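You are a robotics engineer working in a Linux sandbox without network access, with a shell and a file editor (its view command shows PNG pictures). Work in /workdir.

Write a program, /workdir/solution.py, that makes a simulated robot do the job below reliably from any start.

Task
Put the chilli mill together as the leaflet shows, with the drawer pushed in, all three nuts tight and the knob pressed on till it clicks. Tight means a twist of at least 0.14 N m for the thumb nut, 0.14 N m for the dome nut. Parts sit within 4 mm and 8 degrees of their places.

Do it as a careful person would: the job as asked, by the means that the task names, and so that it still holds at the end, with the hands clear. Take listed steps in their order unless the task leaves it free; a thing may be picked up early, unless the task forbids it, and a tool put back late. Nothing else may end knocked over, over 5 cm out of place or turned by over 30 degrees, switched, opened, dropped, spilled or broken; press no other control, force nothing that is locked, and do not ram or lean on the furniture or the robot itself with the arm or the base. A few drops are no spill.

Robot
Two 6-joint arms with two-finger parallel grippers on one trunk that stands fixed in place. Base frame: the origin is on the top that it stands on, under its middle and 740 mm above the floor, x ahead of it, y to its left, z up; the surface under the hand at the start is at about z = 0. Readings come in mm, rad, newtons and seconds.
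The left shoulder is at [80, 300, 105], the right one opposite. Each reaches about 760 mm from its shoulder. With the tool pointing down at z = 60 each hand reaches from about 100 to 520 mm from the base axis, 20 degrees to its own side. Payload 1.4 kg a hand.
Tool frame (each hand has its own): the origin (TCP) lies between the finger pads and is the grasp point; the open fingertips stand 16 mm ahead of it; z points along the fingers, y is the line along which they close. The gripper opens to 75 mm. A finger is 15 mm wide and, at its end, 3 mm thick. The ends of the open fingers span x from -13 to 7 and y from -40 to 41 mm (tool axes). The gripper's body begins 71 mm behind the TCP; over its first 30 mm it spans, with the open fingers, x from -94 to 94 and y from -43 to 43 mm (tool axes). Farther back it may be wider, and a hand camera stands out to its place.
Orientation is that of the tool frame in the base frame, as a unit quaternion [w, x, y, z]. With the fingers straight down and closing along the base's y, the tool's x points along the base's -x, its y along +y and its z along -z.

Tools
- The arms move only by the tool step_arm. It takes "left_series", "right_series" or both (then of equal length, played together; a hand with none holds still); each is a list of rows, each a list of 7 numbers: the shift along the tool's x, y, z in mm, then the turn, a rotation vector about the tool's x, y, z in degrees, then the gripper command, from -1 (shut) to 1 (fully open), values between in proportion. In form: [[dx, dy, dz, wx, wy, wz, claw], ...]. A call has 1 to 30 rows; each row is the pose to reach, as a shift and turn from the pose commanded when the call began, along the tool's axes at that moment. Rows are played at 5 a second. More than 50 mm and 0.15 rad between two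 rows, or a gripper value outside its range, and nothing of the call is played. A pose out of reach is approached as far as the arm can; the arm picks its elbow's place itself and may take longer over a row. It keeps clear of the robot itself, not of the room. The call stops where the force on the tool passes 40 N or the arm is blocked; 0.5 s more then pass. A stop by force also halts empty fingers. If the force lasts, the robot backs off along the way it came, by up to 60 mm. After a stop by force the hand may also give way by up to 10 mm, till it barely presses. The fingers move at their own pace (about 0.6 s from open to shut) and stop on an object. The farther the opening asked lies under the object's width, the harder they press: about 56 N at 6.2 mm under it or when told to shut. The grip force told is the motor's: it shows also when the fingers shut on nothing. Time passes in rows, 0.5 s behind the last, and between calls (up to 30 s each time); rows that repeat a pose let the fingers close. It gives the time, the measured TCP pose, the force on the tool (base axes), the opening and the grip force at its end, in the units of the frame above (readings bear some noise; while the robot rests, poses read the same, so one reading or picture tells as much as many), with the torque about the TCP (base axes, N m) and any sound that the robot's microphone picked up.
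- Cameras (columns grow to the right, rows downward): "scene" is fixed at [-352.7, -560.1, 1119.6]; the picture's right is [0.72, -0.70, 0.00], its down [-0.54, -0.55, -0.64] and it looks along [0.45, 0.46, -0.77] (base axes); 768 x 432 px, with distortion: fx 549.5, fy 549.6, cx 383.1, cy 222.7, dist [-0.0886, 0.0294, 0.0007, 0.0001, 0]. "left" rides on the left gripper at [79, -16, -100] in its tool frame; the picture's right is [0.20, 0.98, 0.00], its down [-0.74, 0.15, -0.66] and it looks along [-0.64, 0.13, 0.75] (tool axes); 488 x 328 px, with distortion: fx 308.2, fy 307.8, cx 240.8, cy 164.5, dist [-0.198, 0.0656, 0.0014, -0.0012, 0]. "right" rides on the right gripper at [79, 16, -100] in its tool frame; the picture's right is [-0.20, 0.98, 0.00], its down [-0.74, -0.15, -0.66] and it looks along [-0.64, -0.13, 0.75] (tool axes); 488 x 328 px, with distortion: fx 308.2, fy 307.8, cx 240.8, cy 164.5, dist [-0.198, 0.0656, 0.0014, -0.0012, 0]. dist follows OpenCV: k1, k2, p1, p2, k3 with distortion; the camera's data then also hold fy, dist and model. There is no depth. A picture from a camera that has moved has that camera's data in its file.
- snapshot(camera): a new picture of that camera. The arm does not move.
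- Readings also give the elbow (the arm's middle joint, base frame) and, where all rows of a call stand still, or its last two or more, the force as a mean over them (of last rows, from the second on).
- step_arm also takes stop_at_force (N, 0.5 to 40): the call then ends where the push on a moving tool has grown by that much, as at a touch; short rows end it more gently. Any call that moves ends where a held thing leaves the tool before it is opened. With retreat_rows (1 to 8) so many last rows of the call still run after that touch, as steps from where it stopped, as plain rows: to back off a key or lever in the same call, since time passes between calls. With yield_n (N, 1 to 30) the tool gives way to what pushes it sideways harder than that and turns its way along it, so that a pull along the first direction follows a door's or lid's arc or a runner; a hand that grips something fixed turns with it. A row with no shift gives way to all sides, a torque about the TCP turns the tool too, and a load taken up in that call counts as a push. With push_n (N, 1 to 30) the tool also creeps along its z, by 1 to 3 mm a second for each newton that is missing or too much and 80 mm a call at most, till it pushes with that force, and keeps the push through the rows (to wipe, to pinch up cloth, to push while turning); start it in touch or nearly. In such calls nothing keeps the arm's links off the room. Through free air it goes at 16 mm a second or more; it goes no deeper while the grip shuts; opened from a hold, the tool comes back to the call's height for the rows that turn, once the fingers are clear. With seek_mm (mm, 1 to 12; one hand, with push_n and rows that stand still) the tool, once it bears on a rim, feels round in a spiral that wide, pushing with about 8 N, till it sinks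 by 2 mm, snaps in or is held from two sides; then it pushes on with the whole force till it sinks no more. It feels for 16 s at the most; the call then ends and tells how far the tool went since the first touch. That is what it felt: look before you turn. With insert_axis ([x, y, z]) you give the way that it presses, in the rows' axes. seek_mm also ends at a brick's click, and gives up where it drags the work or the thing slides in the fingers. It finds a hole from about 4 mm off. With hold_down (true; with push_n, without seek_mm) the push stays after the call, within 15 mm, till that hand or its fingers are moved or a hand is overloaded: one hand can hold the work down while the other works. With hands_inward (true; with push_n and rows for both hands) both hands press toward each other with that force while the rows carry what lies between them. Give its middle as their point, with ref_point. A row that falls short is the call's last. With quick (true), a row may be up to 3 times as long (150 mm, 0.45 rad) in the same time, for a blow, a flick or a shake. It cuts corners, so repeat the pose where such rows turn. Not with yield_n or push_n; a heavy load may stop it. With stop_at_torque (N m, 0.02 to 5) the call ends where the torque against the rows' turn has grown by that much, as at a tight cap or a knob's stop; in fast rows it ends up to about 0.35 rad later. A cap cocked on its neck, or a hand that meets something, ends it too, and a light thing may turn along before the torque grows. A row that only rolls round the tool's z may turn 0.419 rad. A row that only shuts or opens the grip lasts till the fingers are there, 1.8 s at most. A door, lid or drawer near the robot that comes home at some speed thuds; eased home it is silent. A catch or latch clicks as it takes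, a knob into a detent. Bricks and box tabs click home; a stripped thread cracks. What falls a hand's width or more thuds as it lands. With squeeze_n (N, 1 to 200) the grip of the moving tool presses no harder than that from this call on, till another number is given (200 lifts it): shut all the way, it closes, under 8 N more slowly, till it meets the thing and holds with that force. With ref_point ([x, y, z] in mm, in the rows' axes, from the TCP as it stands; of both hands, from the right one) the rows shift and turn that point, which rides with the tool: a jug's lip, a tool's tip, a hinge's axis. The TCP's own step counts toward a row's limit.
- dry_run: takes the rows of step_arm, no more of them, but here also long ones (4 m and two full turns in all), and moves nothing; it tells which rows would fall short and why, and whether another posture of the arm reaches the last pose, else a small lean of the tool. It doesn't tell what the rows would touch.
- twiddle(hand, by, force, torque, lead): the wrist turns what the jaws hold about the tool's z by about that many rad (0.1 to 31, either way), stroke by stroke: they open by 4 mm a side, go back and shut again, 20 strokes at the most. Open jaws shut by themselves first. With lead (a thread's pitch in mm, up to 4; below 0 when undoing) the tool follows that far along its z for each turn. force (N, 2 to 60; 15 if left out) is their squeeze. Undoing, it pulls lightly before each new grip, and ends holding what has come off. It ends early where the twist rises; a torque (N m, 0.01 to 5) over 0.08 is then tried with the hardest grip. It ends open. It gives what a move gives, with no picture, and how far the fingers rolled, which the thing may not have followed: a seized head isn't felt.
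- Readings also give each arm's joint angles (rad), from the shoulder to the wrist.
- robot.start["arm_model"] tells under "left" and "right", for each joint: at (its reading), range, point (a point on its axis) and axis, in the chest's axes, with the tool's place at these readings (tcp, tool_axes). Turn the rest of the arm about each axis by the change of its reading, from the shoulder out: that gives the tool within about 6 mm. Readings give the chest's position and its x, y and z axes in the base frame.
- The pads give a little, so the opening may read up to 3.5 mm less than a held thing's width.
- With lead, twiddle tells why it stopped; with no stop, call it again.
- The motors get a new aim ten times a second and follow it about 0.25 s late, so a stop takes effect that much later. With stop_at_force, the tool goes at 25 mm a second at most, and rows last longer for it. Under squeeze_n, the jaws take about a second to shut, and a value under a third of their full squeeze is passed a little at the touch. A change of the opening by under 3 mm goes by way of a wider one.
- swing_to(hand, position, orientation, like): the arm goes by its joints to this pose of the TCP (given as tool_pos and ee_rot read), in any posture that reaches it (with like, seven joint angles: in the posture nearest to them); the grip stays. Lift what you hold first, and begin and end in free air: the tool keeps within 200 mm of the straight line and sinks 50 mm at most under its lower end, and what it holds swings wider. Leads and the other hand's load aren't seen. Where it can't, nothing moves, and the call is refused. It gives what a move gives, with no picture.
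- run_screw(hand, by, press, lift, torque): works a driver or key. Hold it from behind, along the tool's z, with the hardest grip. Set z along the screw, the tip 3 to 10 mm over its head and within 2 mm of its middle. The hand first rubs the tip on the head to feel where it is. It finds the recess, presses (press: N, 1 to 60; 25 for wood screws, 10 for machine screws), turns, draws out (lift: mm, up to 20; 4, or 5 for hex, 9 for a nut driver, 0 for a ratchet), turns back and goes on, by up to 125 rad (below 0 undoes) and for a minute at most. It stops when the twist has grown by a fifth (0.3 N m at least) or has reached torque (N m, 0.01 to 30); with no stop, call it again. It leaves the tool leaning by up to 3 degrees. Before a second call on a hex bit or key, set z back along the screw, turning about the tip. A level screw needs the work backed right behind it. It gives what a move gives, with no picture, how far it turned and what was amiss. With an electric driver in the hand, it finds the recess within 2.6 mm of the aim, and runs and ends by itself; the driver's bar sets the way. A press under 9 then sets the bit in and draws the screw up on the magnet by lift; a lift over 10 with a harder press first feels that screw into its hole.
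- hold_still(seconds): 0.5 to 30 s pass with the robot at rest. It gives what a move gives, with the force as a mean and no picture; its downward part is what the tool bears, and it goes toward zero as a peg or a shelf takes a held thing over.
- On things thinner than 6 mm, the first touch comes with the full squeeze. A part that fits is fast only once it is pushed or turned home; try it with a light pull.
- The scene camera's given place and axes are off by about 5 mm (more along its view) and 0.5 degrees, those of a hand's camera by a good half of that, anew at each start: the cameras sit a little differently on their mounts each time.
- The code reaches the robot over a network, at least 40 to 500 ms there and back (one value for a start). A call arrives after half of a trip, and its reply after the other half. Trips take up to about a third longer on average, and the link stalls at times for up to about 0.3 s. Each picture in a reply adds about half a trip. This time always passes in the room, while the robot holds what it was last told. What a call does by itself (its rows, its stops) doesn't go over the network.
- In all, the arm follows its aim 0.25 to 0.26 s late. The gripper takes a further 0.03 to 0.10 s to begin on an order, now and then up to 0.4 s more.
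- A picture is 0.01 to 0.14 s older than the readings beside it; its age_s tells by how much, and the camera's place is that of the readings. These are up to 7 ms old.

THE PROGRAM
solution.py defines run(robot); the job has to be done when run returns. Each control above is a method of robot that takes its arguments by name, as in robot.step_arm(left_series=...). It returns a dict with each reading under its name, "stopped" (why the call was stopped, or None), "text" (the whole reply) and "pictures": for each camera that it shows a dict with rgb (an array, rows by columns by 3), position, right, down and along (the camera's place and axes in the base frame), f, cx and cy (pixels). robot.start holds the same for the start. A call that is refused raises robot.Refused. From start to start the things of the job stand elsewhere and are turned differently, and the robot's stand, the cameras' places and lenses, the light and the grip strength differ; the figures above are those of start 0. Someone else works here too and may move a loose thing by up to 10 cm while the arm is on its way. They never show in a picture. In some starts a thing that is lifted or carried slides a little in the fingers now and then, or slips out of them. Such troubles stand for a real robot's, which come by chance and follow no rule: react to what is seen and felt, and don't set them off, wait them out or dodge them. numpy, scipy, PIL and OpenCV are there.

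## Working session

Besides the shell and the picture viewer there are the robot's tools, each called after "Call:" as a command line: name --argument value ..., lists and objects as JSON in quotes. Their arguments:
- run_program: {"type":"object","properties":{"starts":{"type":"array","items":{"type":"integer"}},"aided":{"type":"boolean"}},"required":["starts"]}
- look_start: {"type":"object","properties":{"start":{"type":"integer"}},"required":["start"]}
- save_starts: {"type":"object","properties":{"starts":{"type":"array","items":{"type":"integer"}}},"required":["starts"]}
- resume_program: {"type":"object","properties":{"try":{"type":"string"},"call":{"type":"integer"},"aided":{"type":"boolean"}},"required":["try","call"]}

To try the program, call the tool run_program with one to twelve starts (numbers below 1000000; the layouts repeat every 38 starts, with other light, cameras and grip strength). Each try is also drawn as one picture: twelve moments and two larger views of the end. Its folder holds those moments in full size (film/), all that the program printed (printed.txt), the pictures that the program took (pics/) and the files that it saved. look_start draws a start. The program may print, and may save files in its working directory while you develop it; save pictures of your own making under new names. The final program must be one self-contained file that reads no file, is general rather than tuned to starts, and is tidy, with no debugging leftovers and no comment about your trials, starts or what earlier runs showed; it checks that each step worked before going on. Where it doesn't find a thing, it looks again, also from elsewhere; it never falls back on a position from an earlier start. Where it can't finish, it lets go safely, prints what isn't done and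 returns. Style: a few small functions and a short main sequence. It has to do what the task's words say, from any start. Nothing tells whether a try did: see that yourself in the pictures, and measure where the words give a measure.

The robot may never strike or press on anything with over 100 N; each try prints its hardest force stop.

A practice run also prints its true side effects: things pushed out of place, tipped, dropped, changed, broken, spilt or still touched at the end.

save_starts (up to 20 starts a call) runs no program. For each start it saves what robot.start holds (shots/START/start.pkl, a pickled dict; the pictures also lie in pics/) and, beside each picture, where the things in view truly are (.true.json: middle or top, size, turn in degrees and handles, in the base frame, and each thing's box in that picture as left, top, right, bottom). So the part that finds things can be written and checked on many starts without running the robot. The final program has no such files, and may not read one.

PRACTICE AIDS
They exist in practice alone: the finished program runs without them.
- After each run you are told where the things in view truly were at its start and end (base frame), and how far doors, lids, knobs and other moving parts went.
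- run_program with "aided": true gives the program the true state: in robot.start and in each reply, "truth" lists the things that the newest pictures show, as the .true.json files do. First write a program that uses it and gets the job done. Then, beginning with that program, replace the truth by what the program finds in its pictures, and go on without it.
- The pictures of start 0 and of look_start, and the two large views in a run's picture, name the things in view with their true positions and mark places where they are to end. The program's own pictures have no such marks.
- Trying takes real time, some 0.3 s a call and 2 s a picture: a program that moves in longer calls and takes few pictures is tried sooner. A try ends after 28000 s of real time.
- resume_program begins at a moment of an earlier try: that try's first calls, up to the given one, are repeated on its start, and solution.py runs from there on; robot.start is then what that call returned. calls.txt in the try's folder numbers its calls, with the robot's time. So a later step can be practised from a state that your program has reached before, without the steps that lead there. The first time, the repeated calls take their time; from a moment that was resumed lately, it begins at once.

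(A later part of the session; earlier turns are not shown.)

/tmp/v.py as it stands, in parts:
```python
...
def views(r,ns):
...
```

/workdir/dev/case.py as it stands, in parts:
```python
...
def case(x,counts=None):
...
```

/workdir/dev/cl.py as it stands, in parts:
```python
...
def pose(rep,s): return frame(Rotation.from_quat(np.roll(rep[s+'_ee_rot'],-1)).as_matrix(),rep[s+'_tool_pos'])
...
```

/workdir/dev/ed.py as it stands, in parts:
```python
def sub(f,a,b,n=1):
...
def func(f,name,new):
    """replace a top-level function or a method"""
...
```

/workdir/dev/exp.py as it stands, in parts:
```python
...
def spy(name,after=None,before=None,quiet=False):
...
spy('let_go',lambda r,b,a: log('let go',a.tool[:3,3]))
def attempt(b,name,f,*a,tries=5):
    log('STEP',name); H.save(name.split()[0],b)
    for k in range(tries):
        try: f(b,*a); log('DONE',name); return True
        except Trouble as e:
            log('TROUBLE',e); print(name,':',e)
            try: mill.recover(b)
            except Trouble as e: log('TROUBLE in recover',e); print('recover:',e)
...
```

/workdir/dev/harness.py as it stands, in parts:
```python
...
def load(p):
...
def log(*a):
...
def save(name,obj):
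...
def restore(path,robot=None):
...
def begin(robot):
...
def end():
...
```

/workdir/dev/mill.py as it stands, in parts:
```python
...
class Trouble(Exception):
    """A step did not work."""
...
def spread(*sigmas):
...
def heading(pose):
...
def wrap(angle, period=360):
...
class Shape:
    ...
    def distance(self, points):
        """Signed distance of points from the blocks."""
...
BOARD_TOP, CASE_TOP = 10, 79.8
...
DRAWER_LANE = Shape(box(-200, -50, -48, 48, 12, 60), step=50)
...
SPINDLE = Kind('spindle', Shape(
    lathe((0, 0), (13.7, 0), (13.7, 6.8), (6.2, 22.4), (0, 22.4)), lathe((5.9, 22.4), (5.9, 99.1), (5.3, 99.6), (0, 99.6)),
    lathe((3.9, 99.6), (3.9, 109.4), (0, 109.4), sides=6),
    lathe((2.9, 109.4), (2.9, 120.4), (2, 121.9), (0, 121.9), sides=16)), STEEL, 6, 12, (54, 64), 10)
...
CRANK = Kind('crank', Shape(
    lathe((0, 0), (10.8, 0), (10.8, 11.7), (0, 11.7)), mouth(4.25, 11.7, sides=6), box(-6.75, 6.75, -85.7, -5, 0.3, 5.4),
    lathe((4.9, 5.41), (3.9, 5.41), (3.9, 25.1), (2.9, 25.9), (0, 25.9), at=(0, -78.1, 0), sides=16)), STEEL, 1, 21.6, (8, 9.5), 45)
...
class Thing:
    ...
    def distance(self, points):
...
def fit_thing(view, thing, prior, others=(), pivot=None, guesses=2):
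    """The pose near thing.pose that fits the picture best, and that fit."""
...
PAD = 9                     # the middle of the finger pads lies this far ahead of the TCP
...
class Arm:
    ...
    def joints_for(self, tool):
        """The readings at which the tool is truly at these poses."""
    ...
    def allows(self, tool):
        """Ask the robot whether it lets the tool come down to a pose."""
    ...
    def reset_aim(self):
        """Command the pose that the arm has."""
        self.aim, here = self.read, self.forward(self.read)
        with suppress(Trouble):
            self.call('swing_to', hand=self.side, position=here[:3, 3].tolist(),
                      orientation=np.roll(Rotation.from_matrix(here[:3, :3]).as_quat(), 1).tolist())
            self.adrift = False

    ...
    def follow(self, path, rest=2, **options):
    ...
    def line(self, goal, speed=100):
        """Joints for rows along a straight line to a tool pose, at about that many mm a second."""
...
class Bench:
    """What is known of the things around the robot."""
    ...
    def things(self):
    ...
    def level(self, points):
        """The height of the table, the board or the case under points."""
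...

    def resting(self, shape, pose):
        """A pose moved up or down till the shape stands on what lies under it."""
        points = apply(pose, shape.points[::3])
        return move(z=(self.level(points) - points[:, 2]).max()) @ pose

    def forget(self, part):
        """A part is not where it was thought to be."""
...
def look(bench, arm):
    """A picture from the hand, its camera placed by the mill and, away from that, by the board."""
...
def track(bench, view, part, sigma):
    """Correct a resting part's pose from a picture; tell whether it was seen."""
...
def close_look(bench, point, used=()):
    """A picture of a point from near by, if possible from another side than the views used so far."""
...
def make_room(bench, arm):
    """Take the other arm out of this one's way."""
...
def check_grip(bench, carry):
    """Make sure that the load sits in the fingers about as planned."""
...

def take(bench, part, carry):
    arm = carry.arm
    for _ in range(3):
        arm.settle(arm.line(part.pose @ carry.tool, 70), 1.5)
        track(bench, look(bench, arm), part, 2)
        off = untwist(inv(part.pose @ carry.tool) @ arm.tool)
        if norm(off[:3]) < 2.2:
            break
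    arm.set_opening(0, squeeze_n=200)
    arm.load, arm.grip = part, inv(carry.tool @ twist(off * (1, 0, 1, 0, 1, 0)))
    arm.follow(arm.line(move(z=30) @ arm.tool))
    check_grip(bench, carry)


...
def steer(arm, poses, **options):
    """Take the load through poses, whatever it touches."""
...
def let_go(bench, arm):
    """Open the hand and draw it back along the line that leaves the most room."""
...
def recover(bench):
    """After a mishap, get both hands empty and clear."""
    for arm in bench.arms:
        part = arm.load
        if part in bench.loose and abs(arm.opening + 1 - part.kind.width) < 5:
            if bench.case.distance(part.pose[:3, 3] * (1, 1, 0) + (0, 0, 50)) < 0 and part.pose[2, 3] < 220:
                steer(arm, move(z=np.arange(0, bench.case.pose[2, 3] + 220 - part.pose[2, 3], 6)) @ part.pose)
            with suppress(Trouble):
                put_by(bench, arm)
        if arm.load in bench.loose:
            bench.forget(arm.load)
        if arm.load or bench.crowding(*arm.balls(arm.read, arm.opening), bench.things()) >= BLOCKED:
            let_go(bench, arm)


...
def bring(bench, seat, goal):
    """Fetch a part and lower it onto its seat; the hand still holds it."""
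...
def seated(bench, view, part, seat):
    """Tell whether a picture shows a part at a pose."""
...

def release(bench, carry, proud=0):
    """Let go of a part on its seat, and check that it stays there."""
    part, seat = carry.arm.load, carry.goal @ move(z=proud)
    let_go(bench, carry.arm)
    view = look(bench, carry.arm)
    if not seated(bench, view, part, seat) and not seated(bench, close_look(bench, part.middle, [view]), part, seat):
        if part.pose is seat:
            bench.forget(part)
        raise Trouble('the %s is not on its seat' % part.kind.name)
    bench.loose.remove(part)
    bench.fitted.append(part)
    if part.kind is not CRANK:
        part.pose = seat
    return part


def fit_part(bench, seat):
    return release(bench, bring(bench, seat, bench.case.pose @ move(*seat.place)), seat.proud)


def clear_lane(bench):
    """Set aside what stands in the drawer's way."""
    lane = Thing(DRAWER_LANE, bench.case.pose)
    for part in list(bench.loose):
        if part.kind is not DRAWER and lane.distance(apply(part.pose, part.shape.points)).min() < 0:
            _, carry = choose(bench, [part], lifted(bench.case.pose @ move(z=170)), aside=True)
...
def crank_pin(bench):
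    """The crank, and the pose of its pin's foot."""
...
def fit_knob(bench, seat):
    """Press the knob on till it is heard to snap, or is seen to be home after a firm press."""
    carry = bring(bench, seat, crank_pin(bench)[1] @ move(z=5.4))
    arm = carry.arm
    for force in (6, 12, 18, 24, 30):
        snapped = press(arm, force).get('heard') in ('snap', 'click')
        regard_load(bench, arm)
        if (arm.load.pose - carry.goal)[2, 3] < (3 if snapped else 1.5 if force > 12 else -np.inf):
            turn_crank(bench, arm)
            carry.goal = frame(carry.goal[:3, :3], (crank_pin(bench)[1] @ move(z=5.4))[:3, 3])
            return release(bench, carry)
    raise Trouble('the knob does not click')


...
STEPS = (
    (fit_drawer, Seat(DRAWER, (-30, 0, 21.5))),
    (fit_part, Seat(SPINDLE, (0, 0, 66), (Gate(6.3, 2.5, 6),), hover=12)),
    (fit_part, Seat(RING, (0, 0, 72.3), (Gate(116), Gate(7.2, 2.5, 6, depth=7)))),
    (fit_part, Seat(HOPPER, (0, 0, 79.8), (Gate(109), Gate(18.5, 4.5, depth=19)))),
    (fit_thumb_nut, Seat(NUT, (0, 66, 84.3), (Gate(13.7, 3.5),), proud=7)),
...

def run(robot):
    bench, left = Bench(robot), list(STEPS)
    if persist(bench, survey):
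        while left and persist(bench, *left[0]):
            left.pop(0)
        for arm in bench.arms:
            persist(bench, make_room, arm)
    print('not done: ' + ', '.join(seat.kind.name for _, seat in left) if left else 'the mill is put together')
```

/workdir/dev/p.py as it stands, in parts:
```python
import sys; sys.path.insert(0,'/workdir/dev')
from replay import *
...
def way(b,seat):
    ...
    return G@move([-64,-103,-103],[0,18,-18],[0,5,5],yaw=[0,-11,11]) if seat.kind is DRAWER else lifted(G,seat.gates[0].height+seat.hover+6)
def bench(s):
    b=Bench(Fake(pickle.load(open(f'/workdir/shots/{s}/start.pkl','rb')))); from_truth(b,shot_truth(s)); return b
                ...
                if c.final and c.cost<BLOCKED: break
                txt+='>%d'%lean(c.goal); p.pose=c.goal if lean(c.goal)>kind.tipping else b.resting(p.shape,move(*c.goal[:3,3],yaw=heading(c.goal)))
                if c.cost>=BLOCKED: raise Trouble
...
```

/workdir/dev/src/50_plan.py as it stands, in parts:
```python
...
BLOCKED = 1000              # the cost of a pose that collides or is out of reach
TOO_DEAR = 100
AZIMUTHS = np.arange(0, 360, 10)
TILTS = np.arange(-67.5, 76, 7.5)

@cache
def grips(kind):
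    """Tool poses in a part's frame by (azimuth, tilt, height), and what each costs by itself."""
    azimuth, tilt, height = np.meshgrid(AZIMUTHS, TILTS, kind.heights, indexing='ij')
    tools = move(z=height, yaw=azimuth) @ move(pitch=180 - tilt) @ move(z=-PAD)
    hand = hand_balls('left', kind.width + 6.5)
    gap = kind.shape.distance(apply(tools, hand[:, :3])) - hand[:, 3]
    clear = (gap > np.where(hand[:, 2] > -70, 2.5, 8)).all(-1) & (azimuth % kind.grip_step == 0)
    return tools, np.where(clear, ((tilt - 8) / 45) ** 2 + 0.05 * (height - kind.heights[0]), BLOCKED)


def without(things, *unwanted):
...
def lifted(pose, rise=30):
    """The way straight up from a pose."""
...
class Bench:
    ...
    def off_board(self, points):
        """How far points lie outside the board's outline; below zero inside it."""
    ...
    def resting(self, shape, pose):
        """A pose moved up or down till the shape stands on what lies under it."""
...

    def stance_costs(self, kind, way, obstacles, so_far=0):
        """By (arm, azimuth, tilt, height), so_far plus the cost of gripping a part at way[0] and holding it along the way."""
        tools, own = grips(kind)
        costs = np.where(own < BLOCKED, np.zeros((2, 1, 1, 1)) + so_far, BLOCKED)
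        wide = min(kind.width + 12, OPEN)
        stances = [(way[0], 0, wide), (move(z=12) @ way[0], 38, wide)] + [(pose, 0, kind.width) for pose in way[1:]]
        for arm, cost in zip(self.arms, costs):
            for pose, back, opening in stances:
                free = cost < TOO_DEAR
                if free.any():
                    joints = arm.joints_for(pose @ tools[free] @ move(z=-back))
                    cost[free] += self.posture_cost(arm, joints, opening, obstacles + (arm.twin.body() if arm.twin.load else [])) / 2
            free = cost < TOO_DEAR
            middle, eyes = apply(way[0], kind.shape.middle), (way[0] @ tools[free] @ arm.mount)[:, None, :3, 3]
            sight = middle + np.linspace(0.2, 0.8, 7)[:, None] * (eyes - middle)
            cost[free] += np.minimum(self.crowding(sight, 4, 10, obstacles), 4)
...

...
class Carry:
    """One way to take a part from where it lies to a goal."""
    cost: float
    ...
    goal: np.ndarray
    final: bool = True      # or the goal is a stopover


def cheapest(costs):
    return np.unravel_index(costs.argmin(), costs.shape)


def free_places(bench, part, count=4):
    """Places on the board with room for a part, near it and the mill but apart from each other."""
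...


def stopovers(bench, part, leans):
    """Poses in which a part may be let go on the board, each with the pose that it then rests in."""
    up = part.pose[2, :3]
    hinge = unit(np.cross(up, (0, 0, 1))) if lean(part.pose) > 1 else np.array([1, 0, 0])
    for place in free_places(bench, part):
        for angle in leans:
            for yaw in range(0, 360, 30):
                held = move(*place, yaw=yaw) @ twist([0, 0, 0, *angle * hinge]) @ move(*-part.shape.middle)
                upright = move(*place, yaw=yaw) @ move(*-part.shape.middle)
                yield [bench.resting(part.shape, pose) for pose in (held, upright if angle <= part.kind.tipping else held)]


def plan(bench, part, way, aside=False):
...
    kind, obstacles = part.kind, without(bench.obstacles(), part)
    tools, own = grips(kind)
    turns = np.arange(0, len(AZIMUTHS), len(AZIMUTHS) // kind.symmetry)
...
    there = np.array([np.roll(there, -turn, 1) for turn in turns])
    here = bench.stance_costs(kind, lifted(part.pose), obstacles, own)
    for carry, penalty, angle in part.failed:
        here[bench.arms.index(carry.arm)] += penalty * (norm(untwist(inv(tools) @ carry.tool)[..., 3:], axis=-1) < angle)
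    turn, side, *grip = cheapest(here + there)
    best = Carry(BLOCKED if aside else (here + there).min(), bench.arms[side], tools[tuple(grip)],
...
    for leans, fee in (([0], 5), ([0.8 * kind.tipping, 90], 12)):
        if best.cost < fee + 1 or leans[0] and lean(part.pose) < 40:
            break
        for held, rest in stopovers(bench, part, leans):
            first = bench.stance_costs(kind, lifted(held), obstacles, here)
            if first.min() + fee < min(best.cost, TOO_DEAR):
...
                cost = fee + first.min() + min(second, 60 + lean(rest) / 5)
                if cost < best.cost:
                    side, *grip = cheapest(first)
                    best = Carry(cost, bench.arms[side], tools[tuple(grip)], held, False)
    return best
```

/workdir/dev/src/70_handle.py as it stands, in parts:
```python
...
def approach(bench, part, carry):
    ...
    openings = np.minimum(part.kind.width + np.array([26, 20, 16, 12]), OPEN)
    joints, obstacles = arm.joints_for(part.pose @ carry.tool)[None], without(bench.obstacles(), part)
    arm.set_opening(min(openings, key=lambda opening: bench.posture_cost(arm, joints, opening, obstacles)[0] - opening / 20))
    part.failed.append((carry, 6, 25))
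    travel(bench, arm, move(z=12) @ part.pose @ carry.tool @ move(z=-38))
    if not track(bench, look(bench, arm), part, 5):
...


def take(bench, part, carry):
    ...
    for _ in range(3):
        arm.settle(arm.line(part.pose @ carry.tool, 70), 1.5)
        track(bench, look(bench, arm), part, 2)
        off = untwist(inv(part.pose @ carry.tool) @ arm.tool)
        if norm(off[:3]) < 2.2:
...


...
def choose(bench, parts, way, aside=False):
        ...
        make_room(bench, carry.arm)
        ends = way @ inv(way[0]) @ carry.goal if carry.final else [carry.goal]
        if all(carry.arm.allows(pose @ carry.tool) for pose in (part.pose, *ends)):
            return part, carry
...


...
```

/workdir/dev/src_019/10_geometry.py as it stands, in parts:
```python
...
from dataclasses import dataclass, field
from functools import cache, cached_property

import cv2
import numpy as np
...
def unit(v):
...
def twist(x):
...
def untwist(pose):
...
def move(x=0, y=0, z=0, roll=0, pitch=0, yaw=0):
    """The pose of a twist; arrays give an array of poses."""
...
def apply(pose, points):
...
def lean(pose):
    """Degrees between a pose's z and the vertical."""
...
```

```bash
cd /workdir/dev; cat > /tmp/e.py <<'EOF'
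import sys; sys.path.insert(0,'/workdir/dev')
from ed import *
sub('50_plan.py',"TILTS = np.arange(-67.5, 76, 7.5)","TILTS = np.arange(-172.5, 181, 7.5)")
sub('50_plan.py',"def stance_costs(self, kind, way, obstacles, so_far=0):","def stance_costs(self, kind, way, obstacles, so_far=0, skew=move()):")
sub('50_plan.py',"""        costs = np.where(own < BLOCKED, np.zeros((2, 1, 1, 1)) + so_far, BLOCKED)
""","""        tools = tools @ skew
        costs = np.where((own < BLOCKED) & (tools[..., :3, 2] @ way[0][2, :3] < -0.2), np.zeros((2, 1, 1, 1)) + so_far, BLOCKED)
""")
sub('50_plan.py',"""    final: bool = True      # or the goal is a stopover
""","""    final: bool = True      # or the goal is a stopover
    skew: np.ndarray = field(default_factory=move)      # the hand closes leaning sideways, and that tips the part

    def pick(self, part):
        return part.pose @ self.tool @ self.skew
""")
func('50_plan.py','free_places','''
def free_places(bench, part, obstacles, count=6):
    """Places on the board with room for a part, near it and the mill but apart from each other."""
    x, y = np.meshgrid(np.arange(-110, 111, 20), np.arange(-340, 341, 20))
    places = apply(bench.board.pose, np.c_[x.ravel(), y.ravel(), np.full(x.size, 25)])
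    room = np.min([15 - bench.off_board(places), *(thing.distance(places) for thing in obstacles)], 0) - part.kind.width / 2
    worth = np.minimum(room, 65) - 0.08 * sum(norm(places - thing.middle, axis=1) for thing in (part, bench.case))
    found = []
    while len(found) < count and (room > 20).any():
        found.append(places[np.argmax(np.where(room > 20, worth, -np.inf))])
        room[norm(places - found[-1], axis=1) < 100] = 0
    return found
''')
func('50_plan.py','stopovers','''
def stopovers(bench, part, leans):
    """Poses in which a part may be let go on the board, each with the pose that it then rests in."""
    obstacles = [Thing(DRAWER_LANE, bench.case.pose), *without(bench.obstacles(), part)]
    hinges = [unit(np.cross(part.pose[2, :3], (0, 0, 1)))] if lean(part.pose) < 160 else np.r_[np.eye(3)[:2], -np.eye(3)[:2]]
    for place, angle, hinge, yaw in product(free_places(bench, part, obstacles), leans, hinges, range(0, 360, 30)):
        held, rest = (bench.resting(part.shape, move(*place, yaw=yaw) @ twist([0, 0, 0, *a * hinge]) @ move(*-part.shape.middle))
                      for a in (angle, angle * (angle > part.kind.tipping)))
        points = apply(held, part.shape.points[::8])
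        if bench.off_board(points).max() < -4 and all(thing.distance(points).min() > 16 for thing in obstacles):
            yield held, rest
''')
func('50_plan.py','plan','''
def plan(bench, part, way, aside=False):
    """The cheapest carry that brings a part to way[0] or, failing that, to where it can be gripped better."""
    kind, obstacles = part.kind, without(bench.obstacles(), part)
    tools, own = grips(kind)
    turns = np.arange(0, len(AZIMUTHS), len(AZIMUTHS) // kind.symmetry)
    there = bench.stance_costs(kind, way, obstacles)
    there = np.array([np.roll(there, -turn, 1) for turn in turns])
    here, skews = pick_costs(bench, part, obstacles)
    direct = here + there + BLOCKED * (aside | (skews > 0))
    turn, side, *grip = cheapest(direct)
    best = Carry(direct.min(), bench.arms[side], tools[tuple(grip)], way[0] @ move(yaw=AZIMUTHS[turns[turn]]))
    for leans, fee in (([0], 5), ([0.8 * kind.tipping, 90], 12)):
        if best.cost < fee + 1 or leans[0] and lean(part.pose) < 40:
            break
        for held, rest in stopovers(bench, part, leans):
            first = bench.stance_costs(kind, lifted(held), obstacles, np.where(here + fee < best.cost, here, BLOCKED))
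            if first.min() + fee < min(best.cost, TOO_DEAR):
                second = bench.stance_costs(kind, lifted(rest), obstacles, own + there.min(0)).min()
                cost = fee + first.min() + min(second, 60 + lean(rest) / 5)
                if cost < best.cost:
                    side, *grip = cheapest(first)
                    best = Carry(cost, bench.arms[side], tools[tuple(grip)], held, False, SKEWS[skews[(side, *grip)]])
    return best
''')
sub('50_plan.py','''def plan(bench, part, way, aside=False):''','''def pick_costs(bench, part, obstacles):
    """What each grip costs where a part lies, and the index of the skew that it needs."""
    (tools, own), costs = grips(part.kind), []
    for index, skew in enumerate(SKEWS):
        costs.append(bench.stance_costs(part.kind, lifted(part.pose), obstacles, own + 4 * ((index + 1) // 2), skew))
        for carry, penalty, angle in part.failed:
            near = norm(untwist(inv(tools @ skew) @ carry.tool @ carry.skew)[..., 3:], axis=-1) < angle
            costs[-1][bench.arms.index(carry.arm)] += penalty * near
        if costs[0].min() < 6:
            break
    return np.min(costs, 0), np.argmin(costs, 0)


def plan(bench, part, way, aside=False):''')
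sub('50_plan.py',"""

@cache
def grips""","""SKEWS = [move(z=PAD - abs(angle) / 7, roll=angle) @ move(z=-PAD) for angle in (0, 12, -12, 24, -24, 36, -36)]


@cache
def grips""")
sub('10_geometry.py',"from functools import cache, cached_property\n","from functools import cache, cached_property\nfrom itertools import product\n")
sub('70_handle.py',"arm.joints_for(part.pose @ carry.tool)[None]","arm.joints_for(carry.pick(part))[None]")
sub('70_handle.py',"move(z=12) @ part.pose @ carry.tool @ move(z=-38)","move(z=12) @ carry.pick(part) @ move(z=-38)")
sub('70_handle.py',"arm.line(part.pose @ carry.tool, 70)","arm.line(carry.pick(part), 70)")
sub('70_handle.py',"inv(part.pose @ carry.tool) @ arm.tool","inv(carry.pick(part)) @ arm.tool")
sub('70_handle.py',"all(carry.arm.allows(pose @ carry.tool) for pose in (part.pose, *ends))","all(map(carry.arm.allows, (carry.pick(part), *ends @ carry.tool)))")
sub('70_handle.py',"if carry.final else [carry.goal]","if carry.final else carry.goal[None]")
EOF
python /tmp/e.py; python build.py; sed -i "s/txt+='>%d'%lean(c.goal)/txt+='s%d>%d'%(lean(c.skew),lean(c.goal))/; s/^def bench(s):/def bench(s):\n    if s>=100: d=rundir('019_%d'%(s-100)); return H.restore(d+'\/ck_0.pkl',Fake(pickle.load(open(d+'\/log.pkl','rb'))[2]))/" p.py
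export OPENBLAS_NUM_THREADS=1; (python p.py 101 113 122 131 11 16 > /tmp/p0.txt 2>&1 &  python p.py 17 24 28 35 36 137 > /tmp/p1.txt 2>&1; wait); cat /tmp/p0.txt /tmp/p1.txt | sort -n
```

```text
11 10s thu l24/74s23>30 l0/22
16 7s dom r28/22s12>0 r0/30
17 12s dra l5/15s0>0 l0/15 | cra r5/7s0>0 r0/30 | kno l28/89s12>90 l1/45
24 9s thu r17/97s0>90 l1/37 | dom l7/37
28 6s dra l5/15s0>0 l0/15 | bur l11/7s12>0 l2/37 | cra r7/45s0>0 l0/30
35 12s thu r10/22s0>0 l0/22 | kno r18/105s0>89 r1/45
36 6s dra l5/7s0>0 l0/15 | bur l11/30s12>0 r2/37
101 7s dra l6/0s0>0 l0/7 | bur r4/37 | cra l1000/30s0>0 XXX
113 5s cra l7/45s0>0 r1/37
122 25s thu l37/97s36>89 l1/45 | spa l9/7s12>0 l0/22 | cra l5/15s0>0 l0/30
131 18s dra l5/15s0>0 l0/15 | thu r31/7s23>0 r0/22 | cra r5/0s0>0 r0/30
137 10s dra l10/15s0>0 l5/7 | bur l7/7s0>0 l2/37 | cra r6/22s0>0 l1/30
```

```bash
cd /workdir/dev; cat > /tmp/e.py <<'EOF'
import sys; sys.path.insert(0,'/workdir/dev')
from ed import *
sub('50_plan.py','''    def resting(self, shape, pose):''','''    def way_out(self, part):
        """Poses straight up from a part till it is free; over the case that is above all of the mill."""
        foot = part.pose[:3, 3]
        rise = self.case.pose[2, 3] + (200 if self.fitted[1:] else 110) - foot[2] if self.level(foot) > CASE_TOP else 0
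        return lifted(part.pose, max(rise, 30))

    def resting(self, shape, pose):''')
sub('50_plan.py',"bench.stance_costs(part.kind, lifted(part.pose), obstacles, own + 4","bench.stance_costs(part.kind, bench.way_out(part), obstacles, own + 4")
sub('70_handle.py',"""    arm.follow(arm.line(move(z=30) @ arm.tool))
    check_grip(bench, carry)
""","""    lift(bench, arm)
    check_grip(bench, carry)
""")
sub('70_handle.py','''def take(bench, part, carry):''','''def lift(bench, arm):
    arm.follow(arm.line(bench.way_out(arm.load)[-1] @ inv(arm.load.pose) @ arm.tool, 70))


def take(bench, part, carry):''')
sub('70_handle.py',"""            if bench.case.distance(part.pose[:3, 3] * (1, 1, 0) + (0, 0, 50)) < 0 and part.pose[2, 3] < 220:
                steer(arm, move(z=np.arange(0, bench.case.pose[2, 3] + 220 - part.pose[2, 3], 6)) @ part.pose)
            with suppress(Trouble):
""","""            with suppress(Trouble):
                lift(bench, arm)
""")
func('80_fit.py','seated','''
def on_seat(part, seat):
    off = untwist(inv(seat) @ part.pose)
    return norm(off[:3]) < 3.5 and norm(off[3:5]) < 6


def confirm(bench, part, seat, views=()):
    """Count a loose part as fitted if one of two pictures shows it at the pose of its seat."""
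    part.pose, views = seat, list(views)
    for index in range(2):
        views += [close_look(bench, part.middle, views)] if index == len(views) else []
        pose, part.pose = part.pose, seat
        if not track(bench, views[index], part, 2):
            part.pose = pose
        elif on_seat(part, seat):
            bench.loose.remove(part)
            bench.fitted.append(part)
            part.pose = part.pose if part.kind is CRANK else seat
            return part
    if part.pose is seat:
        bench.forget(part)
    raise Trouble('the %s is not on its seat' % part.kind.name)
''')
func('80_fit.py','release','''
def release(bench, carry, proud=0):
    """Let go of a part on its seat, and check that it stays there."""
    part = carry.arm.load
    let_go(bench, carry.arm)
    return confirm(bench, part, carry.goal @ move(z=proud), [look(bench, carry.arm)])


def retrace(bench, seat, goal):
    """Look for a part that was lost over its seat, where it may lie or hang on a gate; give it if it is seated."""
    for part in list(bench.lost):
        if part.kind is seat.kind and norm((part.pose - goal)[:2, 3]) < 30:
            view = close_look(bench, Thing(part.shape, goal).middle)
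            heights = goal[2, 3] + np.array([0, seat.proud, *(gate.height for gate in seat.gates)])
            pose, fit = max((fit_thing(view, Thing(part.shape, guess, part.kind), spread(2, 2, 2, 3, 3, 8), bench.things())
                             for guess in move(*goal[:2, 3], heights, yaw=heading(part.pose))), key=lambda option: option[1].support)
            if fit.support > 0.42:
                part.pose = pose
                bench.lost.remove(part)
                bench.loose.append(part)
                turn = heading(pose) - wrap(heading(pose) - heading(goal), 360 / part.kind.symmetry)
                place = move(*goal[:2, 3], np.clip(pose[2, 3], goal[2, 3], goal[2, 3] + seat.proud), yaw=turn)
                if on_seat(part, place):
                    return confirm(bench, part, place, [view])
''')
func('80_fit.py','fit_part','''
def fit_part(bench, seat):
    goal = bench.case.pose @ move(*seat.place)
    return retrace(bench, seat, goal) or release(bench, bring(bench, seat, goal), seat.proud)
''')
sub('80_fit.py',"""    carry = bring(bench, seat, crank_pin(bench)[1] @ move(z=5.4))
""","""    goal = crank_pin(bench)[1] @ move(z=5.4)
    if retrace(bench, seat, goal):
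        return
    carry = bring(bench, seat, goal)
""")
func('90_main.py','persist','''
def attempt(bench, step, *arguments):
    """Try a step and tell whether it worked; if not, get ready for a new try."""
    try:
        step(bench, *arguments)
        return True
    except Trouble as trouble:
        print(trouble)
        with suppress(Trouble):
            recover(bench)
        return False


def inspect(bench, done):
    """After a mishap, check the part fitted last if it is one that can fall off."""
    if bench.fitted and (bench.fitted[-1].kind is SPINDLE or len(bench.fitted) > done):
        bench.loose.append(bench.fitted.pop())
        confirm(bench, bench.loose[-1], bench.loose[-1].pose)


def assemble(bench):
    """Work through the steps, going back if a fitted part has fallen off; tell how many are done."""
    done, mishaps = 0, [0] * len(STEPS)
    while done < len(STEPS) and max(mishaps) < 8:
        if attempt(bench, *STEPS[done]):
            done += 1
        else:
            mishaps[done] += 1
            attempt(bench, inspect, done)
            done = min(done, len(bench.fitted))
    return done
''')
func('90_main.py','run','''
def run(robot):
    bench, done = Bench(robot), 0
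    if attempt(bench, survey) or attempt(bench, survey):
        done = assemble(bench)
        for arm in bench.arms:
            attempt(bench, make_room, arm)
    left = [seat.kind.name for _, seat in STEPS[done:]]
    print('not done: ' + ', '.join(left) if left else 'the mill is put together')
''')
EOF
python /tmp/e.py; python build.py; python - <<'EOF'
s=open('/workdir/dev/exp.py').read()
s=s[:s.index('def attempt(b,name')]+'''spy('confirm',lambda r,b,*a: log('CONFIRMED',r.kind.name))
spy('retrace',lambda r,b,*a: log('RETRACED',r.kind.name) if r else 0)
spy('track',lambda r,b,v,p,s: log('  NOT TRACKED',p.kind.name) if not r else 0)
class Over(Exception): pass
LIMIT=[1e9]
def attempt(b,f,*a):
    name=f.__name__
    if a and isinstance(a[0],Seat): i=[s for _,s in mill.STEPS].index(a[0]); name='%d %s'%(i,a[0].kind.name); H.save(str(i) if not os.path.exists('ck_%d.pkl'%i) else '%d_%d'%(i,H.R.n),b)
    if H.R.sim>LIMIT[0] and f.__name__!='make_room': raise Over
    log('STEP',name)
    try: f(b,*a); log('DONE',name); return True
    except Trouble as e:
        log('TROUBLE',e); print(name,':',e)
        try: mill.recover(b)
        except Trouble as e: log('TROUBLE in recover',e); print('recover:',e)
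mill.attempt=attempt
import os
def main(robot,limit=1e9,ck=None,first=0,last=99):
    R=H.begin(robot); LIMIT[0]=limit
    try:
        if not ck: mill.STEPS=mill.STEPS[:last+1]; mill.run(R)
        else:
            b=H.restore(ck)
            for f,seat in mill.STEPS[first:last+1]:
                if not any(attempt(b,f,seat) or (attempt(b,mill.inspect,[s for _,s in mill.STEPS].index(seat)) and False) for _ in range(3)): break
            for a in b.arms: mill.make_room(b,a)
    except Over: print('OVER TIME')
    except Exception: log(traceback.format_exc()); print(traceback.format_exc()[-600:])
    finally: H.end()
'''
open('/workdir/dev/exp.py','w').write(s)
EOF
cat /workdir/solution.py; python -m pyflakes mill.py 2>&1 | head
```

```text
import os; os.environ['OPENBLAS_NUM_THREADS']='1'
import sys; sys.path.insert(0,'/workdir/dev')
from exp import *
def run(robot): main(robot,[0],tries=3)
python3.13: No module named pyflakes
```

```bash
cd /workdir/dev; sed -i 's/(shot_truth(s) if s<38 and not start.get(.truth.) else \[\])/shot_truth(s%38)/' replay.py; cat > /workdir/solution.py <<'EOF'
import os; os.environ['OPENBLAS_NUM_THREADS']='1'
import sys; sys.path.insert(0,'/workdir/dev')
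from exp import *
def run(robot): main(robot,limit=2000)
EOF
cat > lint.py <<'EOF'
import ast,builtins,sys
src=open('/workdir/dev/mill.py').read(); t=ast.parse(src); import mill
names={n.id for n in ast.walk(t) if isinstance(n,ast.Name) and isinstance(n.ctx,ast.Load)}
stored={n.id for n in ast.walk(t) if isinstance(n,ast.Name) and isinstance(n.ctx,ast.Store)}|{n.arg for n in ast.walk(t) if isinstance(n,ast.arg)}|{n.name for n in ast.walk(t) if isinstance(n,(ast.FunctionDef,ast.ExceptHandler))}
print('undefined',names-stored-set(dir(builtins))-set(dir(mill)))
attrs={n.attr for n in ast.walk(t) if isinstance(n,ast.Attribute)}
print('unused',[n for n in list(dir(mill))+[f.name for f in ast.walk(t) if isinstance(f,ast.FunctionDef)] if n not in names|attrs and not n.startswith('__')])
import symtable
def walk(s):
    for c in s.get_children():
        for y in c.get_symbols():
            if y.is_global() and y.get_name() not in dir(mill) and y.get_name() not in dir(builtins): print('bad global',c.get_name(),y.get_name())
        walk(c)
walk(symtable.symtable(src,'m','exec')); print(len(src.splitlines()),'lines; longest',max(map(len,src.splitlines())))
EOF
python lint.py; python -c "import exp"
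```

```text
undefined set()
unused ['run', 'run']
1877 lines; longest 152
```

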